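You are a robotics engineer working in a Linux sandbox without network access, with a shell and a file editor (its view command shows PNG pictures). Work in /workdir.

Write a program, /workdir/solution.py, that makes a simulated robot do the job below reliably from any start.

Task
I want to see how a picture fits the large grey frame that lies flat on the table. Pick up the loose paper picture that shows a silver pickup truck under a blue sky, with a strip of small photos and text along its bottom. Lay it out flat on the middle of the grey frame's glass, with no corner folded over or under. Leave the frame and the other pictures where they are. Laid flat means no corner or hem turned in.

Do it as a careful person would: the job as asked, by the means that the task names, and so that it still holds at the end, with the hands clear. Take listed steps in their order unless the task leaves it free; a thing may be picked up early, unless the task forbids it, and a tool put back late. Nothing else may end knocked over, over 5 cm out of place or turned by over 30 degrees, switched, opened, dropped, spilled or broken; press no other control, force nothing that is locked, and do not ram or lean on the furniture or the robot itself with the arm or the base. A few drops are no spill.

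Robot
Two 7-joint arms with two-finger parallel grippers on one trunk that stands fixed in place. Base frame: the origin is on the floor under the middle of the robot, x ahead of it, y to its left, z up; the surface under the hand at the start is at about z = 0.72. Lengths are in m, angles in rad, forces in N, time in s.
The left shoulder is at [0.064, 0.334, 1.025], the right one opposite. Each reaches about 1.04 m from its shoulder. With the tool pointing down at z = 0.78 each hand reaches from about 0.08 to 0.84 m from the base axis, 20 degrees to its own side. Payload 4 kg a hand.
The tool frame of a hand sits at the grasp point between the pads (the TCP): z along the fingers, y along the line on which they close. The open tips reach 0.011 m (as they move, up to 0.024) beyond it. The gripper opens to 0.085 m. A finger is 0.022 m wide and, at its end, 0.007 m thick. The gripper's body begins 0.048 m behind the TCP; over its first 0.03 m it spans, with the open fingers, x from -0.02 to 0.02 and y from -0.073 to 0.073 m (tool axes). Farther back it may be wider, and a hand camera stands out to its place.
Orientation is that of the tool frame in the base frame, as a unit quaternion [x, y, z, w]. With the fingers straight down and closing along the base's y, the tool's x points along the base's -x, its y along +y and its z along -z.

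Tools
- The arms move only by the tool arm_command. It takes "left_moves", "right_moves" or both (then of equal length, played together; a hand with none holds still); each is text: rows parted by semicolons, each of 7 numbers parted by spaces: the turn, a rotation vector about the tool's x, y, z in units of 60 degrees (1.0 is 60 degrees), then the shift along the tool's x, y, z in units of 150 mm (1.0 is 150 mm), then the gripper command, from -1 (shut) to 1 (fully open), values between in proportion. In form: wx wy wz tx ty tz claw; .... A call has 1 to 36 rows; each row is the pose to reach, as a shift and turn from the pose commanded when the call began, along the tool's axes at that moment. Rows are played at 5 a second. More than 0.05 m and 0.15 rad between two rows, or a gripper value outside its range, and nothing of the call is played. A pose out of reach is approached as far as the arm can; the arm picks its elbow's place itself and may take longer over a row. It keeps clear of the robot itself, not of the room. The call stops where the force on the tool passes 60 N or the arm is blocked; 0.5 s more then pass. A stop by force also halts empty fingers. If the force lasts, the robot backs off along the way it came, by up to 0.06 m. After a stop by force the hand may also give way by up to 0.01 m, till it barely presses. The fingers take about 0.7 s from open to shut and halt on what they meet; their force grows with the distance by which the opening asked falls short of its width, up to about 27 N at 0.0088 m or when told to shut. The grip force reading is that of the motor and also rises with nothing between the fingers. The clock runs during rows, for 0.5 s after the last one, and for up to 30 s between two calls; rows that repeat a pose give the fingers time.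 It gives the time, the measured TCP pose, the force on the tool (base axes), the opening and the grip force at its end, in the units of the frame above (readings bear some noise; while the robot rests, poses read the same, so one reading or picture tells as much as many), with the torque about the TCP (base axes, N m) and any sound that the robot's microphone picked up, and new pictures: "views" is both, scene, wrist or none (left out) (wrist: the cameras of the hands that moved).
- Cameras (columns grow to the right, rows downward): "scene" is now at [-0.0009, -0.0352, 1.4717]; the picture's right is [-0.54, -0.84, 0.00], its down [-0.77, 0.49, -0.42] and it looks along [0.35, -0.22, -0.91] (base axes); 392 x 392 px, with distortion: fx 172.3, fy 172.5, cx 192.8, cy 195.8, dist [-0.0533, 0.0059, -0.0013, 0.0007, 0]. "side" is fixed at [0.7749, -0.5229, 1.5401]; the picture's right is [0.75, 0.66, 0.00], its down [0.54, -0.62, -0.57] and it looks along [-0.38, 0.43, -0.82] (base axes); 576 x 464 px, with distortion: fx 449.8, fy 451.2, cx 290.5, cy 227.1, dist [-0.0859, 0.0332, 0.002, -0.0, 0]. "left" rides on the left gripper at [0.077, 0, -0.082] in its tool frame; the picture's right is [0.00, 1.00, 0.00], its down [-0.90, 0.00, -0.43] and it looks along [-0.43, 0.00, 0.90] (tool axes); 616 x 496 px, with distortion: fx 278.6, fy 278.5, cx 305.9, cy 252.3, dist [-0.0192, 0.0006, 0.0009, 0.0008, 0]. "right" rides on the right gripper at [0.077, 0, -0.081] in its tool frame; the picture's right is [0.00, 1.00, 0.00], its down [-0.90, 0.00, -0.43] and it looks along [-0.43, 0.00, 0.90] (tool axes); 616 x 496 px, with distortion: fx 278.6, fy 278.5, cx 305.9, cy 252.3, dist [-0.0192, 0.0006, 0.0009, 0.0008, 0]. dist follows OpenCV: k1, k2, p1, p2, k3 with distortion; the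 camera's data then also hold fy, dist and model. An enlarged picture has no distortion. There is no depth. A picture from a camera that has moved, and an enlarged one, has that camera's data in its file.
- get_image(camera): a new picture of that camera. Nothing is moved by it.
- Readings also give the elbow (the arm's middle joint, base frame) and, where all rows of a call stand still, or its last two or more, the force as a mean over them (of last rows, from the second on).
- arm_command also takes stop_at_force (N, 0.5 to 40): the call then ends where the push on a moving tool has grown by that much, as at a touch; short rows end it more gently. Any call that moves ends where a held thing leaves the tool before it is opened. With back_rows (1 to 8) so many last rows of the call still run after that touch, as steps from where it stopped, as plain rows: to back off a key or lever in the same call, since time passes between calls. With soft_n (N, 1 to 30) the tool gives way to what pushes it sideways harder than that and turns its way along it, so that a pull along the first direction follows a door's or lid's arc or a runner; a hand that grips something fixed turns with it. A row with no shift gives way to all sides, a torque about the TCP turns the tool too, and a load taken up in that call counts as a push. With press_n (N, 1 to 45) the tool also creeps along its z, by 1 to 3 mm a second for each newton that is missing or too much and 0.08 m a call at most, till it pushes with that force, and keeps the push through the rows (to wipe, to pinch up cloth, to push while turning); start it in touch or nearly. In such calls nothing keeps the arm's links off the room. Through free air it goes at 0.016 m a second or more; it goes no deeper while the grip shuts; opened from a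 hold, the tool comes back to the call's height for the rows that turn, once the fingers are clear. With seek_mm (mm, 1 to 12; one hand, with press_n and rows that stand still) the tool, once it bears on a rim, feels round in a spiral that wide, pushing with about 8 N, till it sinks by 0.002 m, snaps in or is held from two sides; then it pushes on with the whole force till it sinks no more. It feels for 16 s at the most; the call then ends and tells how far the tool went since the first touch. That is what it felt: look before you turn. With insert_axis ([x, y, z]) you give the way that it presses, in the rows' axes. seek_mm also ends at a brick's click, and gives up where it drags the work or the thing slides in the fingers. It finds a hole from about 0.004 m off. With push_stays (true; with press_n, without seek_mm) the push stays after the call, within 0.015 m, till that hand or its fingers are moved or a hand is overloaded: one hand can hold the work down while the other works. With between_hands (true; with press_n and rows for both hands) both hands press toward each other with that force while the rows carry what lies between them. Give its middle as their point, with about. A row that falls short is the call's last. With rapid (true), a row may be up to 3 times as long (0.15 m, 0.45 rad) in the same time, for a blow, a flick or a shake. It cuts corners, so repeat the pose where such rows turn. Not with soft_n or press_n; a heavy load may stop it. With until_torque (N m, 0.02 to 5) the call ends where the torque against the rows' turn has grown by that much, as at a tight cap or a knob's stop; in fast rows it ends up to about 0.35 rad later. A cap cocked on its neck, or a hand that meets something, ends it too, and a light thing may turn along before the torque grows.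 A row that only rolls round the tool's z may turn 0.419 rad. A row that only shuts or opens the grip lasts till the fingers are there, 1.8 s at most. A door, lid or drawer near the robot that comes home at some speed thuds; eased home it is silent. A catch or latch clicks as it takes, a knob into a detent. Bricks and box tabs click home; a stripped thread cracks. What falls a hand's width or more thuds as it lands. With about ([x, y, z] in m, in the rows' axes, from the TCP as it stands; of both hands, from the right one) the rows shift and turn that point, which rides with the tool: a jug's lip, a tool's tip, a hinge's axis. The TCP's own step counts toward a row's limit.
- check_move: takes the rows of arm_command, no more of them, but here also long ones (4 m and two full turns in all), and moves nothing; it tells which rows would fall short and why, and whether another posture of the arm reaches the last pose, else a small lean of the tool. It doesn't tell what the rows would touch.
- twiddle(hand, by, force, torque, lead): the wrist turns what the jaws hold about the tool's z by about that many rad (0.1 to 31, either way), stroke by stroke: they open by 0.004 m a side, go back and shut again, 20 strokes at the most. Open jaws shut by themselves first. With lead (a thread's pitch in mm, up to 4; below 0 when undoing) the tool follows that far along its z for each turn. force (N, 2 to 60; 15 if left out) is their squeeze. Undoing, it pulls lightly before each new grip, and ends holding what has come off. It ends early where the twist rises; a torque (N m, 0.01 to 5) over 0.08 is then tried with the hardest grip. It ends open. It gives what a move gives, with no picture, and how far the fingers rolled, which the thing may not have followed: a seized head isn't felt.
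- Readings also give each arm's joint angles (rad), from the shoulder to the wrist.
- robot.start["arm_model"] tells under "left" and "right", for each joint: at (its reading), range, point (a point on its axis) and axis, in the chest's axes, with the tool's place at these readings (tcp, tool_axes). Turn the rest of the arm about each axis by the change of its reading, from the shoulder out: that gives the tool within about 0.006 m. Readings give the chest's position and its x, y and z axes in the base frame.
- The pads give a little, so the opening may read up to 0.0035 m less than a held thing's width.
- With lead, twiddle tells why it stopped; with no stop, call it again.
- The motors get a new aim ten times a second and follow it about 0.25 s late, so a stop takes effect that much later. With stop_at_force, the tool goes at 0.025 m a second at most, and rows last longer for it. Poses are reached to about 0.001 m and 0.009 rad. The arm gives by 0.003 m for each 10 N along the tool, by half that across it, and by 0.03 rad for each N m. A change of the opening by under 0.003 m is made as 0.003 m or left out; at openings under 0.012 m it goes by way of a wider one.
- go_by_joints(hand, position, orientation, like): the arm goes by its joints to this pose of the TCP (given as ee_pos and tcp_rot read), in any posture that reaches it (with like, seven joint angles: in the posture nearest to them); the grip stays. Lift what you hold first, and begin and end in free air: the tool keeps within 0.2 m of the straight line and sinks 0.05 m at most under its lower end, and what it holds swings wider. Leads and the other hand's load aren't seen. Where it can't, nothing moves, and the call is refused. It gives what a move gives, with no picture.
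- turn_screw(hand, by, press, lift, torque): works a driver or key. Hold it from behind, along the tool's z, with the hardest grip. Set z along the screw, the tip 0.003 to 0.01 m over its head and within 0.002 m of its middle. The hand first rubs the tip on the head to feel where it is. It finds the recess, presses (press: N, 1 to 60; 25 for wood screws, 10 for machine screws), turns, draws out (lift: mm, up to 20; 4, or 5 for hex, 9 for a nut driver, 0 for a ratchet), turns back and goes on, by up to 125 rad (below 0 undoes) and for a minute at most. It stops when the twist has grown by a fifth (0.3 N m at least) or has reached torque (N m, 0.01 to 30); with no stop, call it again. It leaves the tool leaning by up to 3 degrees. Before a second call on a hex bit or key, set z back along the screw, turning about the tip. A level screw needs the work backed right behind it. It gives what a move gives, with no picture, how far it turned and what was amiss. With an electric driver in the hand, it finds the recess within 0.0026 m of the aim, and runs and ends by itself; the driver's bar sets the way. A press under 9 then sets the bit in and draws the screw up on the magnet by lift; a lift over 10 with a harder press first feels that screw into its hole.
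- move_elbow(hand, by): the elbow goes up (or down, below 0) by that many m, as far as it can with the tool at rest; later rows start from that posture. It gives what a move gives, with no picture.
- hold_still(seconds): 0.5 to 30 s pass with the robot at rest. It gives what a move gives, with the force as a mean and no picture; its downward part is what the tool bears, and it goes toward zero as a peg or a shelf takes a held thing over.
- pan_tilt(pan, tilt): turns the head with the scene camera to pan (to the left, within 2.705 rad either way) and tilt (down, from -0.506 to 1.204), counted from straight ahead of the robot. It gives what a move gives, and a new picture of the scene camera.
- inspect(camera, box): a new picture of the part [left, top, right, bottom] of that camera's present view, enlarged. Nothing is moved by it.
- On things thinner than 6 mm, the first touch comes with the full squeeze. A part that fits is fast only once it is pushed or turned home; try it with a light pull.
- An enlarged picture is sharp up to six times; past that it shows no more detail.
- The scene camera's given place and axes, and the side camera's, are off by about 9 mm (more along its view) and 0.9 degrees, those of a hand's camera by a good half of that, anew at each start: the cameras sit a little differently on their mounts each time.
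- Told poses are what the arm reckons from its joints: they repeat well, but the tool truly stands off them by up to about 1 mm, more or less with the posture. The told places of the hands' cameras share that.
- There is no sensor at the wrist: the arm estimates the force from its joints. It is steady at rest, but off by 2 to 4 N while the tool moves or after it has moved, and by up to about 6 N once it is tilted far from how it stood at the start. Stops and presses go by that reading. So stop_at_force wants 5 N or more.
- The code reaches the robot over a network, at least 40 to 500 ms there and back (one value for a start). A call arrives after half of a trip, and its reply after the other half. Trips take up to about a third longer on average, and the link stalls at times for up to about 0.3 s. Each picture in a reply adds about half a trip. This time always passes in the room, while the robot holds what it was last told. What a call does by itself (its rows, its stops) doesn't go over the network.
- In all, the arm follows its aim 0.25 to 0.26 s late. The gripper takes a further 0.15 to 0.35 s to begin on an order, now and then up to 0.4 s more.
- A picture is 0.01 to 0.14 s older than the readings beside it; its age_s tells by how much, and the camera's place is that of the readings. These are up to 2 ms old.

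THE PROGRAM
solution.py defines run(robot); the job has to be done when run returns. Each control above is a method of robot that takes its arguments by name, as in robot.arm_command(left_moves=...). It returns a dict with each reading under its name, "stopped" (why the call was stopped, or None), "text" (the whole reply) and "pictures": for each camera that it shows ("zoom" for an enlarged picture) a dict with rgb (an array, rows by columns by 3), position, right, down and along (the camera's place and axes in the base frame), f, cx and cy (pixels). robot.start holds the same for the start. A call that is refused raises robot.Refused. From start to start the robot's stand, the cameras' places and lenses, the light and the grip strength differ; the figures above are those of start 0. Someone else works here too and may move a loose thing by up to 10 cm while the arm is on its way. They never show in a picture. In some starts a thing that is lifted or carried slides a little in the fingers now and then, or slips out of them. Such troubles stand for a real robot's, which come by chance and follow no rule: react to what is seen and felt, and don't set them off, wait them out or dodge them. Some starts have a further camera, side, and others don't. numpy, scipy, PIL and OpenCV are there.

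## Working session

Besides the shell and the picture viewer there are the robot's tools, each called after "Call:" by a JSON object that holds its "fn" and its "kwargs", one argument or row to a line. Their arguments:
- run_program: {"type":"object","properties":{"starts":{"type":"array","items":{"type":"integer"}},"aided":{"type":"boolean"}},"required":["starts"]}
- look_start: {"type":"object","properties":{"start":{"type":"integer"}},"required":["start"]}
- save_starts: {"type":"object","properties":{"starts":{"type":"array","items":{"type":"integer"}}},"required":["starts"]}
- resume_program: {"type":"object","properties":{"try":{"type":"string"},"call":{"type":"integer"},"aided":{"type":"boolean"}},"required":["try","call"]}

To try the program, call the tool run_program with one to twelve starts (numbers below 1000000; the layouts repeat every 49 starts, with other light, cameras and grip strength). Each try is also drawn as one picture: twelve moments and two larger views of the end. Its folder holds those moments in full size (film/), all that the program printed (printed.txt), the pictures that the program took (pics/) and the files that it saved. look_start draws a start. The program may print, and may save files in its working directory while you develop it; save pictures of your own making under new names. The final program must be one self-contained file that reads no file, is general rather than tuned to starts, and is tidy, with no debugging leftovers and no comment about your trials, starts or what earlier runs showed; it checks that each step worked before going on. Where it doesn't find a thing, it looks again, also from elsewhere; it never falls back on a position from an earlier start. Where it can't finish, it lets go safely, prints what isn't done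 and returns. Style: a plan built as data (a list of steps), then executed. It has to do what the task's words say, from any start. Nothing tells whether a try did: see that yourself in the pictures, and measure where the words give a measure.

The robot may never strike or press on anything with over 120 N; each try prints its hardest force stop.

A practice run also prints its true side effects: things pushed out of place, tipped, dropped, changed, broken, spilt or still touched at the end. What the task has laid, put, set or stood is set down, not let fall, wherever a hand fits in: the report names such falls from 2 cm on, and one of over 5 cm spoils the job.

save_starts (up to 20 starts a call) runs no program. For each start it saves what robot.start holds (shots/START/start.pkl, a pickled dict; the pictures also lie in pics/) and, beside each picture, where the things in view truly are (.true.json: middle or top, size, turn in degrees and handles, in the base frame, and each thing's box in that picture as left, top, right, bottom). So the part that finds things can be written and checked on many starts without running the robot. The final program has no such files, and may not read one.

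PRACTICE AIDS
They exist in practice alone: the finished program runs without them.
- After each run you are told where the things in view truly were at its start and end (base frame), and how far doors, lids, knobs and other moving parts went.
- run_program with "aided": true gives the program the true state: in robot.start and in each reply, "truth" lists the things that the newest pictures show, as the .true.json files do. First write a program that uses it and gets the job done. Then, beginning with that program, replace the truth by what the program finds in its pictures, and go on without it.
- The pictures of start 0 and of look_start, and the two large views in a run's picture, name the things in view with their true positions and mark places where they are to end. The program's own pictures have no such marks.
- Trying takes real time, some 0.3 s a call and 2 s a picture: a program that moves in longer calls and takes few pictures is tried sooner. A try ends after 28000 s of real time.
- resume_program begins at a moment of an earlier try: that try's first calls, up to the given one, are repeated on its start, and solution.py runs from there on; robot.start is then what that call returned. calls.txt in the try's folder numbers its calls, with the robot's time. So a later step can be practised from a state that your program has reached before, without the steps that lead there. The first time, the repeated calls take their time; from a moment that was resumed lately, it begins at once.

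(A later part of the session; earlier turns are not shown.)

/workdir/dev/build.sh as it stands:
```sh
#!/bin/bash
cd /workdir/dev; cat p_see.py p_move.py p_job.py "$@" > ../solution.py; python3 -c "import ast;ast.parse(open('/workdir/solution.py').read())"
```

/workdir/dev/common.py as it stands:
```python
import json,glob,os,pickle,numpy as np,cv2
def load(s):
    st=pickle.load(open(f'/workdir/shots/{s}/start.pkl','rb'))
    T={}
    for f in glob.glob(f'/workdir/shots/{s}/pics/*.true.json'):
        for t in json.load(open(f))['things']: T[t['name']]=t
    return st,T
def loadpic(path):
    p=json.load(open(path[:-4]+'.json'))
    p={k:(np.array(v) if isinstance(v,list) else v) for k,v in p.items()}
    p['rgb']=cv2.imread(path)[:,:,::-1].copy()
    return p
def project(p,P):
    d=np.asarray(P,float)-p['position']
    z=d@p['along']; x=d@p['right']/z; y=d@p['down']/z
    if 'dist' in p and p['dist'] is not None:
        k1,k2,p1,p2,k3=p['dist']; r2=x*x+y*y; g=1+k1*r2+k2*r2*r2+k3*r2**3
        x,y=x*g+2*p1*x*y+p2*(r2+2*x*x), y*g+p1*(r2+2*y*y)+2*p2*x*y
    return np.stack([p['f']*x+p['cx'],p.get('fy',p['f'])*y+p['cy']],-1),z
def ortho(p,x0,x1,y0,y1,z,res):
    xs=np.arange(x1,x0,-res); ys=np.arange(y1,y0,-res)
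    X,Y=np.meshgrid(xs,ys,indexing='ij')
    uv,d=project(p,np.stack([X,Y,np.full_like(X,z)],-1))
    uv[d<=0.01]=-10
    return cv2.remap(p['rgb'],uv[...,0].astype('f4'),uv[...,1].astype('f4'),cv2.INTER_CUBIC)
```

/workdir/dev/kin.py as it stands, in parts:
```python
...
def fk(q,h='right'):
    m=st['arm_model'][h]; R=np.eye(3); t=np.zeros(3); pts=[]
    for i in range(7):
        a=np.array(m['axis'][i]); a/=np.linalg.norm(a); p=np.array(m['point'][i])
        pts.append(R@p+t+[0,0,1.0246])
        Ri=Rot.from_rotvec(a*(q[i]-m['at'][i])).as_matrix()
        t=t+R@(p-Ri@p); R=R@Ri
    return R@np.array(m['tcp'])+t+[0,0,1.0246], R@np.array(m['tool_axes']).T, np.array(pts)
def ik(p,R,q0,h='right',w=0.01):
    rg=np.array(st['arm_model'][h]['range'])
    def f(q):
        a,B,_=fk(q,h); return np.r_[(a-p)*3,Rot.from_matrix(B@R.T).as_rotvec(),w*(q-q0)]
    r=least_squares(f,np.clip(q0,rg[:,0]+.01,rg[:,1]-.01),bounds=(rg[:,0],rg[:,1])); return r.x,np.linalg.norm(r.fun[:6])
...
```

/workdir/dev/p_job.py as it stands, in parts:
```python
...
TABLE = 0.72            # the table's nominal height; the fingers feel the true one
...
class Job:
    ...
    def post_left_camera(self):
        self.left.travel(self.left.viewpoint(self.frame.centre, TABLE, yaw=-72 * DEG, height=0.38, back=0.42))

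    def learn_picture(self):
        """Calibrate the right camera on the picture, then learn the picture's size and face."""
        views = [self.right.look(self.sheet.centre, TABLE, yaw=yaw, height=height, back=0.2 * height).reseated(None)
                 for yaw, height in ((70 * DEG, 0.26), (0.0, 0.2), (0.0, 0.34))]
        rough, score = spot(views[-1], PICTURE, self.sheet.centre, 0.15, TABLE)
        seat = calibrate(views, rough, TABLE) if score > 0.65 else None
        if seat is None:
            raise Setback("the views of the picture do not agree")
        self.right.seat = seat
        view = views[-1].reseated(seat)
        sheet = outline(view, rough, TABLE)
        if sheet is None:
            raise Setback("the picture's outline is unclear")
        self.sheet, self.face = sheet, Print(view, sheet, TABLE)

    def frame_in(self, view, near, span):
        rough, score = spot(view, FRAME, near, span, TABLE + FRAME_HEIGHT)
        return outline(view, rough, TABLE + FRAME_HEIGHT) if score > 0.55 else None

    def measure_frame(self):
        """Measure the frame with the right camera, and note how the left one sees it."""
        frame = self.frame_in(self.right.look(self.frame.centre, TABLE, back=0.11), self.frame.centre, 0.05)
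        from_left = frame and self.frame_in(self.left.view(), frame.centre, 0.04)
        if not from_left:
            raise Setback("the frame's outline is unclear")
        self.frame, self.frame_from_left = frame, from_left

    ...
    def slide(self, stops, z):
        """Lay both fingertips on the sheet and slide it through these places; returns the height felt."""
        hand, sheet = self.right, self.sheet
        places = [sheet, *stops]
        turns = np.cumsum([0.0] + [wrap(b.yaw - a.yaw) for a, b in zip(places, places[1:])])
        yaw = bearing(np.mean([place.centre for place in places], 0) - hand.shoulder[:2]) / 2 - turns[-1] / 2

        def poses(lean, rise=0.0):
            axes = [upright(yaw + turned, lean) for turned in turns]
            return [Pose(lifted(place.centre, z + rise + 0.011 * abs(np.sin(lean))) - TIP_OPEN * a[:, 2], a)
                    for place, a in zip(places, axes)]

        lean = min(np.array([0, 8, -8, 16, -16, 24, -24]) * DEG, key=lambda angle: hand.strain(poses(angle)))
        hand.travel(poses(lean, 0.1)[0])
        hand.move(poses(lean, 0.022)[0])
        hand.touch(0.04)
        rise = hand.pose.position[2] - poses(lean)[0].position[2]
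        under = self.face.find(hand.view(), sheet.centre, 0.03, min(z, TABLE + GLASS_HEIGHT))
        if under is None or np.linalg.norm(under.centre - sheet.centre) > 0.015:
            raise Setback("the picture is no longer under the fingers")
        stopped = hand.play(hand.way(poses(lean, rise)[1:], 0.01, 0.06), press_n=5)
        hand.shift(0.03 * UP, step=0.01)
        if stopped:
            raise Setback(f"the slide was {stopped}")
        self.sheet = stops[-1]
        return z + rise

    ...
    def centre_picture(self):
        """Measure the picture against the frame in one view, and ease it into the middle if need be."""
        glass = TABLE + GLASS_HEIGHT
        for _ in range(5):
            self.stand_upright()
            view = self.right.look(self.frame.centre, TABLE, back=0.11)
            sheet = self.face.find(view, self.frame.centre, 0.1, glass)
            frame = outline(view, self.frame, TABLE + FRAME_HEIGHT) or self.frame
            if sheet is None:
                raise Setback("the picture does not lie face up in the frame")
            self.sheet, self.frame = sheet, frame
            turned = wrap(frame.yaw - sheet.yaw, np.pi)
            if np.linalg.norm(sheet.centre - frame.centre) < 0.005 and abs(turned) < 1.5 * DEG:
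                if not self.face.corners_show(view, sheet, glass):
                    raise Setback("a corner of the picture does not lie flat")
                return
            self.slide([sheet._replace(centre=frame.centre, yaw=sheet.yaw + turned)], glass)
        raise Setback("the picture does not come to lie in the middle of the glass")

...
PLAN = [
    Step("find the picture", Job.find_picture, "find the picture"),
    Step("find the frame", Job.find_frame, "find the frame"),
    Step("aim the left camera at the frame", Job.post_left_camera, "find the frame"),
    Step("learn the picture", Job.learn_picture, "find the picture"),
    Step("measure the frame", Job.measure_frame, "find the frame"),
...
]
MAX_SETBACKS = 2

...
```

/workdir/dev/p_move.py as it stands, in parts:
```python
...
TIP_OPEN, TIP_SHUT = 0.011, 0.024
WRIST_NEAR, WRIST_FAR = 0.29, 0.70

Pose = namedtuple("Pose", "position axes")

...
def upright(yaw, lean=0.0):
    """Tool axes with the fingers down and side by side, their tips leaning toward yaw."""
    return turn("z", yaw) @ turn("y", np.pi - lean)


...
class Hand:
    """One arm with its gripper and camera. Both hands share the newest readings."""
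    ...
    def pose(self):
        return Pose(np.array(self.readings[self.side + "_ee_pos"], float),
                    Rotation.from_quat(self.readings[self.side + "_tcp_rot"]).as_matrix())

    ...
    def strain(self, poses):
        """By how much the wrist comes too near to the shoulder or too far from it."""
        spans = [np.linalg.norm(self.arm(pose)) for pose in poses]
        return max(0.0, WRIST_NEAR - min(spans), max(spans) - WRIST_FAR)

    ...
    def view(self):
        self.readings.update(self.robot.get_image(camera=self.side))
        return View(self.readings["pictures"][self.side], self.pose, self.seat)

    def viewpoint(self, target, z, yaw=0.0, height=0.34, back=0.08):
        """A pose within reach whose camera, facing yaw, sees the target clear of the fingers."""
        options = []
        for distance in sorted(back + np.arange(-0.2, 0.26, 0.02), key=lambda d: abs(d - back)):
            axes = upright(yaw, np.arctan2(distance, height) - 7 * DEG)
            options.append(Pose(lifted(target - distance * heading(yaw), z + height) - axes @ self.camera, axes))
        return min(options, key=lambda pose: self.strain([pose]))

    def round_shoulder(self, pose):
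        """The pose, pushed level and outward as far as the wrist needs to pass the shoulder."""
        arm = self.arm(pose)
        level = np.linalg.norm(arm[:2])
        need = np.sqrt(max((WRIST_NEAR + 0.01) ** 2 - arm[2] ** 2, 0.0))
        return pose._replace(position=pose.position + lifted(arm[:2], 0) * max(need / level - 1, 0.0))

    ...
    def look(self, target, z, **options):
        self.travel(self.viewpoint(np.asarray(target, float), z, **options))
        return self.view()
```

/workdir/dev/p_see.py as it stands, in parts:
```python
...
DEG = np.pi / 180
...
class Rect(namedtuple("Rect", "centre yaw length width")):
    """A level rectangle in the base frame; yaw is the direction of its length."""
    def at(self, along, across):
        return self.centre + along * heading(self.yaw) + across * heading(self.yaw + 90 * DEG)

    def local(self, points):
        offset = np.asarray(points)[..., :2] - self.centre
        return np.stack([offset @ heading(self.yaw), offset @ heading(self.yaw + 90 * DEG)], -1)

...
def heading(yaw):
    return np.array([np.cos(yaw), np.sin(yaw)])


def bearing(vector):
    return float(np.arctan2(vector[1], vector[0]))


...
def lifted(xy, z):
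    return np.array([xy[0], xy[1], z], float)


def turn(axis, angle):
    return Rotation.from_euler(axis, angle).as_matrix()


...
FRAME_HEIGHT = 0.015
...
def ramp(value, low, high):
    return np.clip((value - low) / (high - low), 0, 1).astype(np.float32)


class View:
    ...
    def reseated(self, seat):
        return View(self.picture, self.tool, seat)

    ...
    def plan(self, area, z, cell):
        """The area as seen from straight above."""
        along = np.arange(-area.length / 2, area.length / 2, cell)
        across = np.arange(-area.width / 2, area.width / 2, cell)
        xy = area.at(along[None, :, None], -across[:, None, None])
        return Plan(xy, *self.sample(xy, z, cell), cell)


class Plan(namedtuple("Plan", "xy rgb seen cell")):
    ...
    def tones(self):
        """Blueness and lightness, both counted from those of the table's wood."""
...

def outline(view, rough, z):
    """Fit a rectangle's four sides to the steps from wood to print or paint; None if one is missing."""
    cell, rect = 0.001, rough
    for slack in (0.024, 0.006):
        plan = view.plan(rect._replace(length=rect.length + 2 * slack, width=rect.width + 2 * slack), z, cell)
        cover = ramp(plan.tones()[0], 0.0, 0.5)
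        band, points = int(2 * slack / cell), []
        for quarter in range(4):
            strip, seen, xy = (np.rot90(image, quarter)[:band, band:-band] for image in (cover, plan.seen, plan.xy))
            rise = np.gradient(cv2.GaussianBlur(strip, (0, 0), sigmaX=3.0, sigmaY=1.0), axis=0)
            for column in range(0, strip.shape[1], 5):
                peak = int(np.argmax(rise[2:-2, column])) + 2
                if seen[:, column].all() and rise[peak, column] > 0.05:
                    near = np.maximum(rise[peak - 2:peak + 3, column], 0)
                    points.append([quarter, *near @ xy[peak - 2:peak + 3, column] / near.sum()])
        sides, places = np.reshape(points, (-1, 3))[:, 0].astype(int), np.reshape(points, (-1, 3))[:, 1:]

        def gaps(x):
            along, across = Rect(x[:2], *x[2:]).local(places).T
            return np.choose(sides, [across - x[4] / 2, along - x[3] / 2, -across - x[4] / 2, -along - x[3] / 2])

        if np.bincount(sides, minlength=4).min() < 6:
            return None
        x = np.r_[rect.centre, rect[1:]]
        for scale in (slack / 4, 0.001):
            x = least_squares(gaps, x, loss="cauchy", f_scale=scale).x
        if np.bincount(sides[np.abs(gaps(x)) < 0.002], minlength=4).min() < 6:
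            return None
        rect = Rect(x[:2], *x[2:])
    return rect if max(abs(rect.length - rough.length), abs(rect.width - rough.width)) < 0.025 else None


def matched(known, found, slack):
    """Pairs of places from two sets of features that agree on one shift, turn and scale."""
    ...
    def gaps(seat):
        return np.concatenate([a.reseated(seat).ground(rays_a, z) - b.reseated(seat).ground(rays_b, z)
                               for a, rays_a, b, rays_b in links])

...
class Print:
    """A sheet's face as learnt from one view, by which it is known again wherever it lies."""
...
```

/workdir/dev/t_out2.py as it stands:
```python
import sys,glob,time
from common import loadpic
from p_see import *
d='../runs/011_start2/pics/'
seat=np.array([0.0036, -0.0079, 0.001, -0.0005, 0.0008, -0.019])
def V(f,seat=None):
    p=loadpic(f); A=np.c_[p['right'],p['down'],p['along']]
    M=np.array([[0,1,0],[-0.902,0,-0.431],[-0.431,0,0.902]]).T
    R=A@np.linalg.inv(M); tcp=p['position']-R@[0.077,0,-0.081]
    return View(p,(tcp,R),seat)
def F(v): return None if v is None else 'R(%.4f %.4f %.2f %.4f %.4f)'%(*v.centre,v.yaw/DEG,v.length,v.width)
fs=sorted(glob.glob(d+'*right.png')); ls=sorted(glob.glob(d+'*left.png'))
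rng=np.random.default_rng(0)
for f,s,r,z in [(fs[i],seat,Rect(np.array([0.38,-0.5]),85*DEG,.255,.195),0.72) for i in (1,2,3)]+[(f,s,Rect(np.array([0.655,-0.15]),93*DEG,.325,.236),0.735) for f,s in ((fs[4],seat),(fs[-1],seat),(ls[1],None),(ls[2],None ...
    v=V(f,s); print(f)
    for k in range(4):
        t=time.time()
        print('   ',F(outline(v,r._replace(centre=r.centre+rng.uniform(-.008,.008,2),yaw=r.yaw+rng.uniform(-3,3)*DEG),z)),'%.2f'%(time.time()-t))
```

```bash
cd /workdir/dev && cat > t_out3.py <<'E'
exec(open('t_out2.py').read().split('rng=')[0])
import p_see
v=V(fs[4],seat)
r=Rect(np.array([0.655,-0.15]),93*DEG,.325,.236)
pl=v.plan(r._replace(length=.325+.1,width=.236+.1),0.735,0.0006)
cov=ramp(pl.tones()[0],0,0.5)
cv2.imwrite('o.png',np.hstack([(pl.rgb*pl.seen[...,None])[:,:,::-1],np.dstack([cov*255]*3).astype('u1')]))
rng=np.random.default_rng(0)
for k in range(30):
    d=rng.uniform(-.008,.008,2); y=rng.uniform(-3,3)
    print(d.round(4),round(y,1),F(outline(v,r._replace(centre=r.centre+d,yaw=r.yaw+y*DEG),0.735)))
E
python3 t_out3.py
```

```text
[ 0.0022 -0.0037] -2.8 R(0.6545 -0.1495 93.53 0.3223 0.2343)
[-0.0077  0.005 ] 2.5 R(0.6546 -0.1496 93.51 0.3224 0.2342)
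[0.0017 0.0037] 0.3 R(0.6546 -0.1496 93.51 0.3224 0.2343)
[0.007  0.0051] -3.0 R(0.6545 -0.1496 93.54 0.3224 0.2343)
[ 0.0057 -0.0075] 1.4 R(0.6546 -0.1495 93.53 0.3222 0.2341)
[-0.0052  0.0058] 0.2 None
[-0.0032 -0.0012] -2.8 None
[-0.006   0.0027] 0.9 None
[ 0.0018 -0.0019] 3.0 R(0.6546 -0.1495 93.51 0.3222 0.2342)
[0.0077 0.003 ] 0.9 R(0.6545 -0.1496 93.54 0.3223 0.2343)
[ 0.003  -0.0018] -2.2 R(0.6546 -0.1495 93.52 0.3223 0.2343)
[0.0035 0.0004] -1.1 R(0.6545 -0.1495 93.53 0.3223 0.2343)
[-0.0002  0.0062] 2.6 R(0.6546 -0.1496 93.51 0.3224 0.2343)
[-0.0023  0.0011] -1.1 None
[ 0.0015 -0.0026] -0.7 R(0.6546 -0.1495 93.51 0.3222 0.2342)
[ 0.0062 -0.0044] 0.7 R(0.6546 -0.1495 93.54 0.3222 0.2342)
[-0.0067  0.0053] 1.7 None
[-0.0042  0.006 ] -2.6 None
[-0.0026 -0.0056] -0.3 None
[ 0.0047 -0.0043] -2.7 R(0.6546 -0.1495 93.53 0.3222 0.2342)
[-0.0015 -0.0048] -2.5 None
[ 0.0013 -0.0032] 1.0 R(0.6546 -0.1495 93.53 0.3222 0.2342)
[-0.0048  0.0071] -0.8 None
[-0.0063  0.0021] 2.6 R(0.6546 -0.1495 93.51 0.3223 0.2342)
[-0.001   0.0073] -0.0 R(0.6545 -0.1496 93.54 0.3225 0.2343)
[-0.0012  0.0019] 3.0 R(0.6546 -0.1495 93.51 0.3223 0.2343)
[ 0.0072 -0.0006] 1.5 R(0.6546 -0.1495 93.52 0.3223 0.2343)
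[-0.      0.0005] 1.7 R(0.6546 -0.1495 93.51 0.3223 0.2342)
[-0.0014  0.0038] 1.3 R(0.6546 -0.1495 93.51 0.3223 0.2342)
[ 0.0069 -0.0062] 1.4 R(0.6546 -0.1495 93.52 0.3222 0.2342)
```

View /workdir/dev/o.png

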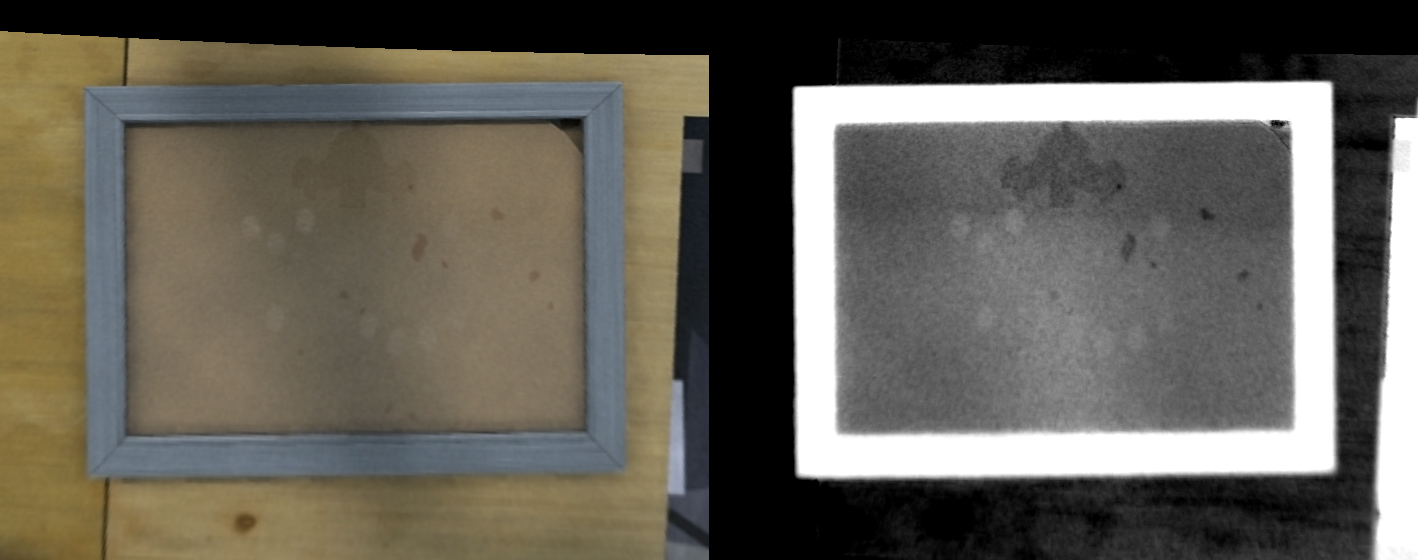

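```bash
cd /workdir/dev && python3 - <<'E'
s=open('p_see.py').read()
old=s[s.index('        cover = ramp(plan.tones()[0], 0.0, 0.5)\n        band, points'):s.index('        def gaps(x):\n            along')]
new='''        cover = ramp(plan.tones()[0], 0.0, 0.5)
        clear = cv2.erode(plan.seen.astype(np.uint8), np.ones((7, 7), np.uint8))
        band, points = int(2 * slack / cell), []
        for quarter in range(4):
            strip, seen, xy = (np.rot90(image, quarter)[:band, band:-band] for image in (cover, clear, plan.xy))
            rise = np.gradient(cv2.GaussianBlur(strip, (0, 0), sigmaX=3.0, sigmaY=1.0), axis=0) * seen
            for column in range(0, strip.shape[1], 5):
                peak = int(np.argmax(rise[2:-2, column])) + 2
                if rise[peak, column] > 0.05:
                    near = np.maximum(rise[peak - 2:peak + 3, column], 0)
                    points.append([quarter, *near @ xy[peak - 2:peak + 3, column] / near.sum()])
        points = np.reshape(points, (-1, 3))
        sides, places = points[:, 0].astype(int), points[:, 1:]

'''
s=s.replace(old,new)
open('p_see.py','w').write(s)

s=open('p_move.py').read()
old=s[s.index('    def viewpoint('):s.index('    def round_shoulder(')]
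new='''    def viewpoint(self, target, z, yaw=0.0, height=0.34, back=0.08, left=0.0):
        """A pose within reach whose camera, facing yaw, sees the target clear of the fingers."""
        options = []
        for distance in sorted(back + np.arange(-0.2, 0.26, 0.02), key=lambda d: abs(d - back)):
            place = Rect(target, yaw, 0, 0).at(-distance, left)
            lean = np.arctan2(distance, np.hypot(height, left)) - AIM_OFF
            axes = turn("z", yaw) @ turn("x", -np.arctan2(left, height)) @ upright(0.0, lean)
            options.append(Pose(lifted(place, z + height) - axes @ self.camera, axes))
        return min(options, key=lambda pose: self.strain([pose]))

'''
s=s.replace(old,new).replace('WRIST_NEAR, WRIST_FAR = 0.29, 0.70\n','WRIST_NEAR, WRIST_FAR = 0.29, 0.70\nAIM_OFF = 4 * DEG\n')
open('p_move.py','w').write(s)
E
python3 t_out3.py | grep -c None; python3 t_out2.py | awk 'NR%5<3'
cat > t_kin.py <<'E'
import sys,pickle
sys.path.insert(0,'/workdir')
import importlib,solution as S
from kin import *
np.set_printoptions(precision=2,suppress=True,linewidth=160)
class R: pass
P=[(0.38,-0.45),(0.43,-0.5),(0.38,-0.5),(0.48,-0.45),(0.43,-0.4),(0.43,-0.45)]
for s in range(6):
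    r=R(); r.start=pickle.load(open(f'/workdir/shots/{s}/start.pkl','rb')); J=S.Job(r)
    fr=np.add(P[s],(0.275,0.35))
    for yaw,left,back in ((0,0.4,0.1),(20,0.4,-0.05)):
        p=J.left.viewpoint(fr,0.72,yaw=yaw*S.DEG,height=0.38,back=back,left=left)
        q,e=ik(p.position,p.axes,np.array(r.start['left_joint angles']),'left')
        print(s,'L',r.start['left_ee_pos'],np.array(r.start['left_joint angles']),p.position,q,'%.3f'%e,fk(q,'left')[2][[3,5]].ravel())
    for yaw in (0,20):
        p=J.right.viewpoint(fr,0.72,yaw=yaw*S.DEG,back=0.11)
        q,e=ik(p.position,p.axes,np.array(r.start['right_joint angles']))
        print(s,'R',p.position,q,'%.3f'%e)
E
./build.sh; python3 t_kin.py
```

```text
0
../runs/011_start2/pics/006_right.png
    None 0.01
    None 0.01
../runs/011_start2/pics/009_right.png
    None 0.02
    None 0.01
../runs/011_start2/pics/011_right.png
    R(0.3794 -0.4995 85.58 0.2566 0.1941) 0.03
    R(0.3794 -0.4995 85.59 0.2566 0.1942) 0.04
../runs/011_start2/pics/014_right.png
    R(0.6545 -0.1496 93.54 0.3224 0.2343) 0.05
    R(0.6546 -0.1495 93.53 0.3222 0.2342) 0.05
../runs/011_start2/pics/059_right.png
    R(0.6546 -0.1496 93.51 0.3220 0.2340) 0.04
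    R(0.6547 -0.1497 93.53 0.3220 0.2339) 0.04
../runs/011_start2/pics/015_left.png
    R(0.6619 -0.1517 93.17 0.3326 0.2352) 0.05
    R(0.6619 -0.1516 93.16 0.3320 0.2354) 0.05
../runs/011_start2/pics/043_left.png
    R(0.6620 -0.1517 93.18 0.3327 0.2356) 0.05
    R(0.6619 -0.1516 93.16 0.3326 0.2356) 0.05
../runs/011_start2/pics/046_left.png
    R(0.6616 -0.1508 93.02 0.3300 0.2339) 0.04
    R(0.6616 -0.1508 92.98 0.3299 0.2337) 0.05
0 L [0.3756, -0.0181, 0.9931] [ 0.75  0.43 -0.13  1.48  0.06  1.23  2.26] [0.64 0.25 1.05] [-0.7   0.9  -1.06  1.16 -0.05  1.22  3.05] 0.000 [0.3  0.55 1.29 0.61 0.47 1.26]
0 L [0.3756, -0.0181, 0.9931] [ 0.75  0.43 -0.13  1.48  0.06  1.23  2.26] [0.65 0.25 1.04] [-0.56  0.81 -0.65  1.14 -0.39  1.28  3.05] 0.000 [0.31 0.5  1.32 0.62 0.48 1.25]
0 R [ 0.64 -0.1   1.  ] [ 0.96  0.86  1.25  1.18 -0.83  1.36 -3.03] 0.000
0 R [ 0.64 -0.1   1.  ] [ 0.9   0.81  1.15  1.2  -0.83  1.33 -2.65] 0.000
1 L [0.376, 0.009, 0.9796] [ 0.74  0.4  -0.07  1.58  0.03  1.16  2.32] [0.69 0.2  1.05] [-0.48  0.92 -0.87  0.97 -0.14  1.26  3.05] 0.000 [0.35 0.49 1.28 0.66 0.42 1.26]
1 L [0.376, 0.009, 0.9796] [ 0.74  0.4  -0.07  1.58  0.03  1.16  2.32] [0.7  0.2  1.04] [-0.3   0.85 -0.36  0.94 -0.57  1.36  3.05] 0.000 [0.36 0.43 1.3  0.67 0.43 1.25]
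1 R [ 0.69 -0.15  1.  ] [ 0.72  0.83  0.99  1.03 -0.69  1.33 -3.05] 0.000
1 R [ 0.69 -0.16  1.  ] [ 0.5   0.73  0.54  1.04 -0.43  1.23 -2.82] 0.000
2 L [0.3759, -0.0161, 0.9738] [ 0.93  0.44  0.15  1.54 -0.07  1.17  2.38] [0.64 0.2  1.05] [-0.61  0.84 -0.97  1.21 -0.14  1.14  3.05] 0.000 [0.31 0.51 1.31 0.61 0.42 1.26]
2 L [0.3759, -0.0161, 0.9738] [ 0.93  0.44  0.15  1.54 -0.07  1.17  2.38] [0.65 0.2  1.04] [-0.44  0.76 -0.56  1.19 -0.48  1.22  3.05] 0.000 [0.32 0.46 1.33 0.62 0.43 1.25]
2 R [ 0.64 -0.15  1.  ] [ 0.83  0.71  0.97  1.25 -0.59  1.21 -3.05] 0.000
2 R [ 0.64 -0.16  1.  ] [ 0.58  0.6   0.54  1.26 -0.38  1.12 -2.82] 0.000
3 L [0.5369, 0.0879, 0.9903] [ 0.2   0.63 -0.5   1.23  0.29  1.35  2.46] [0.72 0.25 1.05] [-0.5   1.01 -0.94  0.78 -0.04  1.37  3.05] 0.000 [0.37 0.51 1.25 0.68 0.47 1.26]
3 L [0.5369, 0.0879, 0.9903] [ 0.2   0.63 -0.5   1.23  0.29  1.35  2.46] [0.73 0.25 1.04] [-0.45  1.02 -0.81  0.73 -0.13  1.4   2.87] 0.000 [0.38 0.49 1.25 0.69 0.47 1.25]
3 R [ 0.72 -0.1   1.  ] [ 0.79  1.06  1.46  0.84 -1.14  1.54 -3.05] 0.002
3 R [ 0.74 -0.1   1.  ] [ 0.54  0.95  0.81  0.65 -0.7   1.46 -2.87] 0.000
4 L [0.5293, 0.1221, 1.0191] [ 0.13  0.56 -0.5   1.25  0.27  1.4   2.52] [0.69 0.3  1.05] [-0.63  1.04 -1.08  0.83  0.07  1.43  3.05] 0.000 [0.34 0.55 1.24 0.66 0.52 1.26]
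4 L [0.5293, 0.1221, 1.0191] [ 0.13  0.56 -0.5   1.25  0.27  1.4   2.52] [0.7  0.3  1.04] [-0.56  1.   -0.79  0.79 -0.18  1.47  2.95] 0.000 [0.35 0.52 1.26 0.67 0.53 1.25]
4 R [ 0.69 -0.05  1.  ] [ 0.88  1.21  1.86  0.88 -1.49  1.76 -3.05] 0.027
4 R [ 0.69 -0.05  1.  ] [ 0.7   0.86  0.79  0.86 -0.62  1.36 -2.92] 0.000
5 L [0.458, 0.0384, 0.9727] [ 0.41  0.52 -0.34  1.43  0.18  1.22  2.36] [0.69 0.25 1.05] [-0.57  0.97 -0.98  0.91 -0.04  1.34  3.05] 0.000 [0.35 0.52 1.27 0.66 0.47 1.26]
5 L [0.458, 0.0384, 0.9727] [ 0.41  0.52 -0.34  1.43  0.18  1.22  2.36] [0.7  0.25 1.04] [-0.48  0.94 -0.67  0.88 -0.3   1.38  2.97] 0.000 [0.36 0.49 1.28 0.67 0.48 1.25]
5 R [ 0.69 -0.1   1.  ] [ 0.83  0.98  1.32  0.94 -0.97  1.49 -3.05] 0.001
5 R [ 0.69 -0.1   1.  ] [ 0.64  0.8   0.72  0.96 -0.56  1.3  -2.84] 0.000
```

```bash
cd /workdir/dev && python3 - <<'E'
s=open('p_see.py').read()
s=s.replace('''def outline(view, rough, z):
    """Fit a rectangle's four sides to the steps from wood to print or paint; None if one is missing."""
''','''def outline(view, rough, z, thickness=0.0):
    """Fit a thing's four sides to the steps from wood to print or paint; None if one is missing."""
''')
s=s.replace('''        rect = Rect(x[:2], *x[2:])
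    return rect if max(''','''        rect = Rect(x[:2], *x[2:])
    eye, half = rect.local(view.origin), np.array([rect.length, rect.width]) / 2
    walls = (eye - np.clip(eye, -half, half)) * thickness / (view.origin[2] - z)
    rect = Rect(rect.at(*-walls / 2), rect.yaw, *2 * half - np.abs(walls))
    return rect if max(''')
open('p_see.py','w').write(s)

s=open('p_move.py').read()
old=s[s.index('    def viewpoint('):s.index('    def round_shoulder(')]
new='''    def facing(self, point):
        """The least yaw at which the upright right hand keeps its wrist off its stop over this point."""
        return max(0.0, bearing(point - self.shoulder[:2]) + 15 * DEG)

    def viewpoint(self, target, z, yaw=None, height=0.36, back=0.08):
        """A pose within reach whose camera, facing yaw, sees the target clear of the fingers."""
        yaw = self.facing(target) if yaw is None else yaw
        options = []
        for distance in sorted(back + np.arange(-0.2, 0.26, 0.02), key=lambda d: abs(d - back)):
            axes = upright(yaw, np.arctan2(distance, height) - 8 * DEG)
            options.append(Pose(lifted(target - distance * heading(yaw), z + height) - axes @ self.camera, axes))
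        return min(options, key=lambda pose: self.strain([pose]))

'''
s=s.replace(old,new).replace('AIM_OFF = 4 * DEG\n','')
open('p_move.py','w').write(s)

s=open('p_job.py').read()
s=s.replace("yaw=-72 * DEG, height=0.38, back=0.42","yaw=108 * DEG, height=0.38, back=-0.42")
s=s.replace("outline(view, rough, TABLE + FRAME_HEIGHT) if","outline(view, rough, TABLE + FRAME_HEIGHT, FRAME_HEIGHT) if")
s=s.replace("outline(view, self.frame, TABLE + FRAME_HEIGHT) or","outline(view, self.frame, TABLE + FRAME_HEIGHT, FRAME_HEIGHT) or")
s=s.replace("self.right.look(self.frame.centre, TABLE, back=0.11)","self.right.look(self.frame.centre, TABLE, height=0.41)")
s=s.replace("yaw = bearing(np.mean([place.centre for place in places], 0) - hand.shoulder[:2]) / 2 - turns[-1] / 2","yaw = max(hand.facing(place.centre) - turned for place, turned in zip(places, turns))")
s=s.replace('''        views = [self.right.look(self.sheet.centre, TABLE, yaw=yaw, height=height, back=0.2 * height).reseated(None)
                 for yaw, height in ((70 * DEG, 0.26), (0.0, 0.2), (0.0, 0.34))]
''','''        yaw = self.right.facing(self.sheet.centre)
        views = [self.right.look(self.sheet.centre + (0.0, aside), TABLE, yaw=yaw + more, height=height,
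                                 back=0.2 * height).reseated(None)
                 for aside, more, height in ((0.0, 70 * DEG, 0.26), (-0.08, 0.0, 0.22), (0.04, 0.0, 0.36))]
''')
s=s.replace("MAX_SETBACKS = 2","MAX_SETBACKS = 4")
open('p_job.py','w').write(s)
E
cat > p_dbg.py <<'E'


# ---- development logging
import functools as _ft
def _log(*a):
    with open('log.txt','a') as f: print(*a,file=f)
def _fmt(v):
    if isinstance(v,Rect): return 'R(%.4f %.4f %.2f %.4f %.4f)'%(*v.centre,v.yaw/DEG,v.length,v.width)
    if isinstance(v,tuple): return '('+', '.join(map(_fmt,v))+')'
    if isinstance(v,np.ndarray): return str(np.round(v,4).tolist())
    if isinstance(v,float): return '%.4f'%v
    return str(v)
def _wrap(f,n):
    @_ft.wraps(f)
    def g(*a,**k):
        r=f(*a,**k); _log('      ',n,_fmt(r)); return r
    return g
for _n in ('spot','outline','calibrate','table_edge'): globals()[_n]=_wrap(globals()[_n],_n)
Print.find=_wrap(Print.find,'find'); Print.corners_show=_wrap(Print.corners_show,'corners'); Job.slide=_wrap(Job.slide,'slide')
_play=Hand.play
def _p(self,poses,**o):
    r=_play(self,poses,**o); L=self.readings; s=self.side
    _log('    >',s,len(poses),o,'t',L['time'],L[s+'_ee_pos'],'err %.4f'%np.linalg.norm(self.pose.position-poses[-1].position),'F',L[s+'_contact_force'],'w',L[s+'_grip_width'],'q',np.round(L[s+'_joint angles'],2).tolist(),r or '')
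    if r or 'sound' in L['text'].lower() or 'hear' in L['text'].lower(): _log('      TEXT',L['text'][:400].replace('\n',' | '))
    return r
Hand.play=_p
def _step(s):
    def g(job):
        try: return s.action(job)
        except Setback as e: _log('!!',e); raise
        finally: _log('==',s.name,'t',job.right.readings['time'])
    return s._replace(action=g)
PLAN[:]=[_step(s) for s in PLAN]
E
cat > t_kin.py <<'E'
import sys,pickle
sys.path.insert(0,'/workdir')
import importlib,solution as S
from kin import *
np.set_printoptions(precision=2,suppress=True,linewidth=160)
class R: pass
P=[(0.38,-0.45),(0.43,-0.5),(0.38,-0.5),(0.48,-0.45),(0.43,-0.4),(0.43,-0.45)]
for s in range(6):
    r=R(); r.start=pickle.load(open(f'/workdir/shots/{s}/start.pkl','rb')); J=S.Job(r)
    fr=np.add(P[s],(0.275,0.35))
    p=J.left.viewpoint(fr,0.72,yaw=108*S.DEG,height=0.38,back=-0.42)
    q,e=ik(p.position,p.axes,np.array(r.start['left_joint angles']),'left')
    print(s,'L',p.position,q,'%.3f'%e,fk(q,'left')[2][[3,5]].ravel())
    p=J.right.viewpoint(fr,0.72,height=0.41)
    q,e=ik(p.position,p.axes,np.array(r.start['right_joint angles']))
    print(s,'R',p.position,q,'%.3f'%e, p.position+p.axes@J.right.camera-S.lifted(fr,0.72))
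E
./build.sh; python3 t_kin.py; ./build.sh p_dbg.py
```

```text
0 L [0.53 0.28 0.99] [-0.32  0.54  0.19  1.83 -1.1   1.33  2.36] 0.000 [0.26 0.4  1.39 0.45 0.52 1.16]
0 R [ 0.64 -0.11  1.06] [ 0.69  0.85  1.08  0.78 -0.8   1.71 -2.52] 0.000 [-0.08 -0.06  0.41]
1 L [0.58 0.23 0.99] [-0.23  0.59  0.12  1.73 -1.15  1.23  2.24] 0.000 [0.29 0.39 1.37 0.5  0.47 1.16]
1 R [ 0.68 -0.17  1.06] [ 0.41  0.76  0.51  0.74 -0.41  1.57 -2.68] 0.000 [-0.1  -0.06  0.41]
2 L [0.53 0.23 0.99] [-0.05  0.52  0.42  1.9  -1.23  1.35  2.38] 0.000 [0.27 0.35 1.39 0.45 0.47 1.16]
2 R [ 0.66 -0.15  1.05] [ 0.45  0.8   0.52  0.68 -0.39  1.67 -2.71] 0.000 [-0.07 -0.04  0.41]
3 L [0.63 0.28 0.99] [-0.63  0.76 -0.45  1.47 -0.78  1.09  1.97] 0.000 [0.29 0.5  1.33 0.55 0.52 1.16]
3 R [ 0.7  -0.14  1.07] [ 0.51  0.81  0.79  0.7  -0.67  1.57 -2.58] 0.000 [-0.13 -0.09  0.41]
4 L [0.58 0.33 0.99] [-0.71  0.69 -0.35  1.57 -0.82  1.2   2.11] 0.000 [0.26 0.51 1.35 0.5  0.57 1.16]
4 R [ 0.67 -0.08  1.06] [ 0.6   0.8   0.73  0.71 -0.61  1.59 -2.61] 0.000 [-0.11 -0.09  0.41]
5 L [0.58 0.28 0.99] [-0.53  0.63 -0.19  1.66 -0.96  1.18  2.17] 0.000 [0.27 0.46 1.37 0.5  0.52 1.16]
5 R [ 0.67 -0.13  1.06] [ 0.55  0.73  0.67  0.83 -0.53  1.52 -2.6 ] 0.000 [-0.11 -0.08  0.41]
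```

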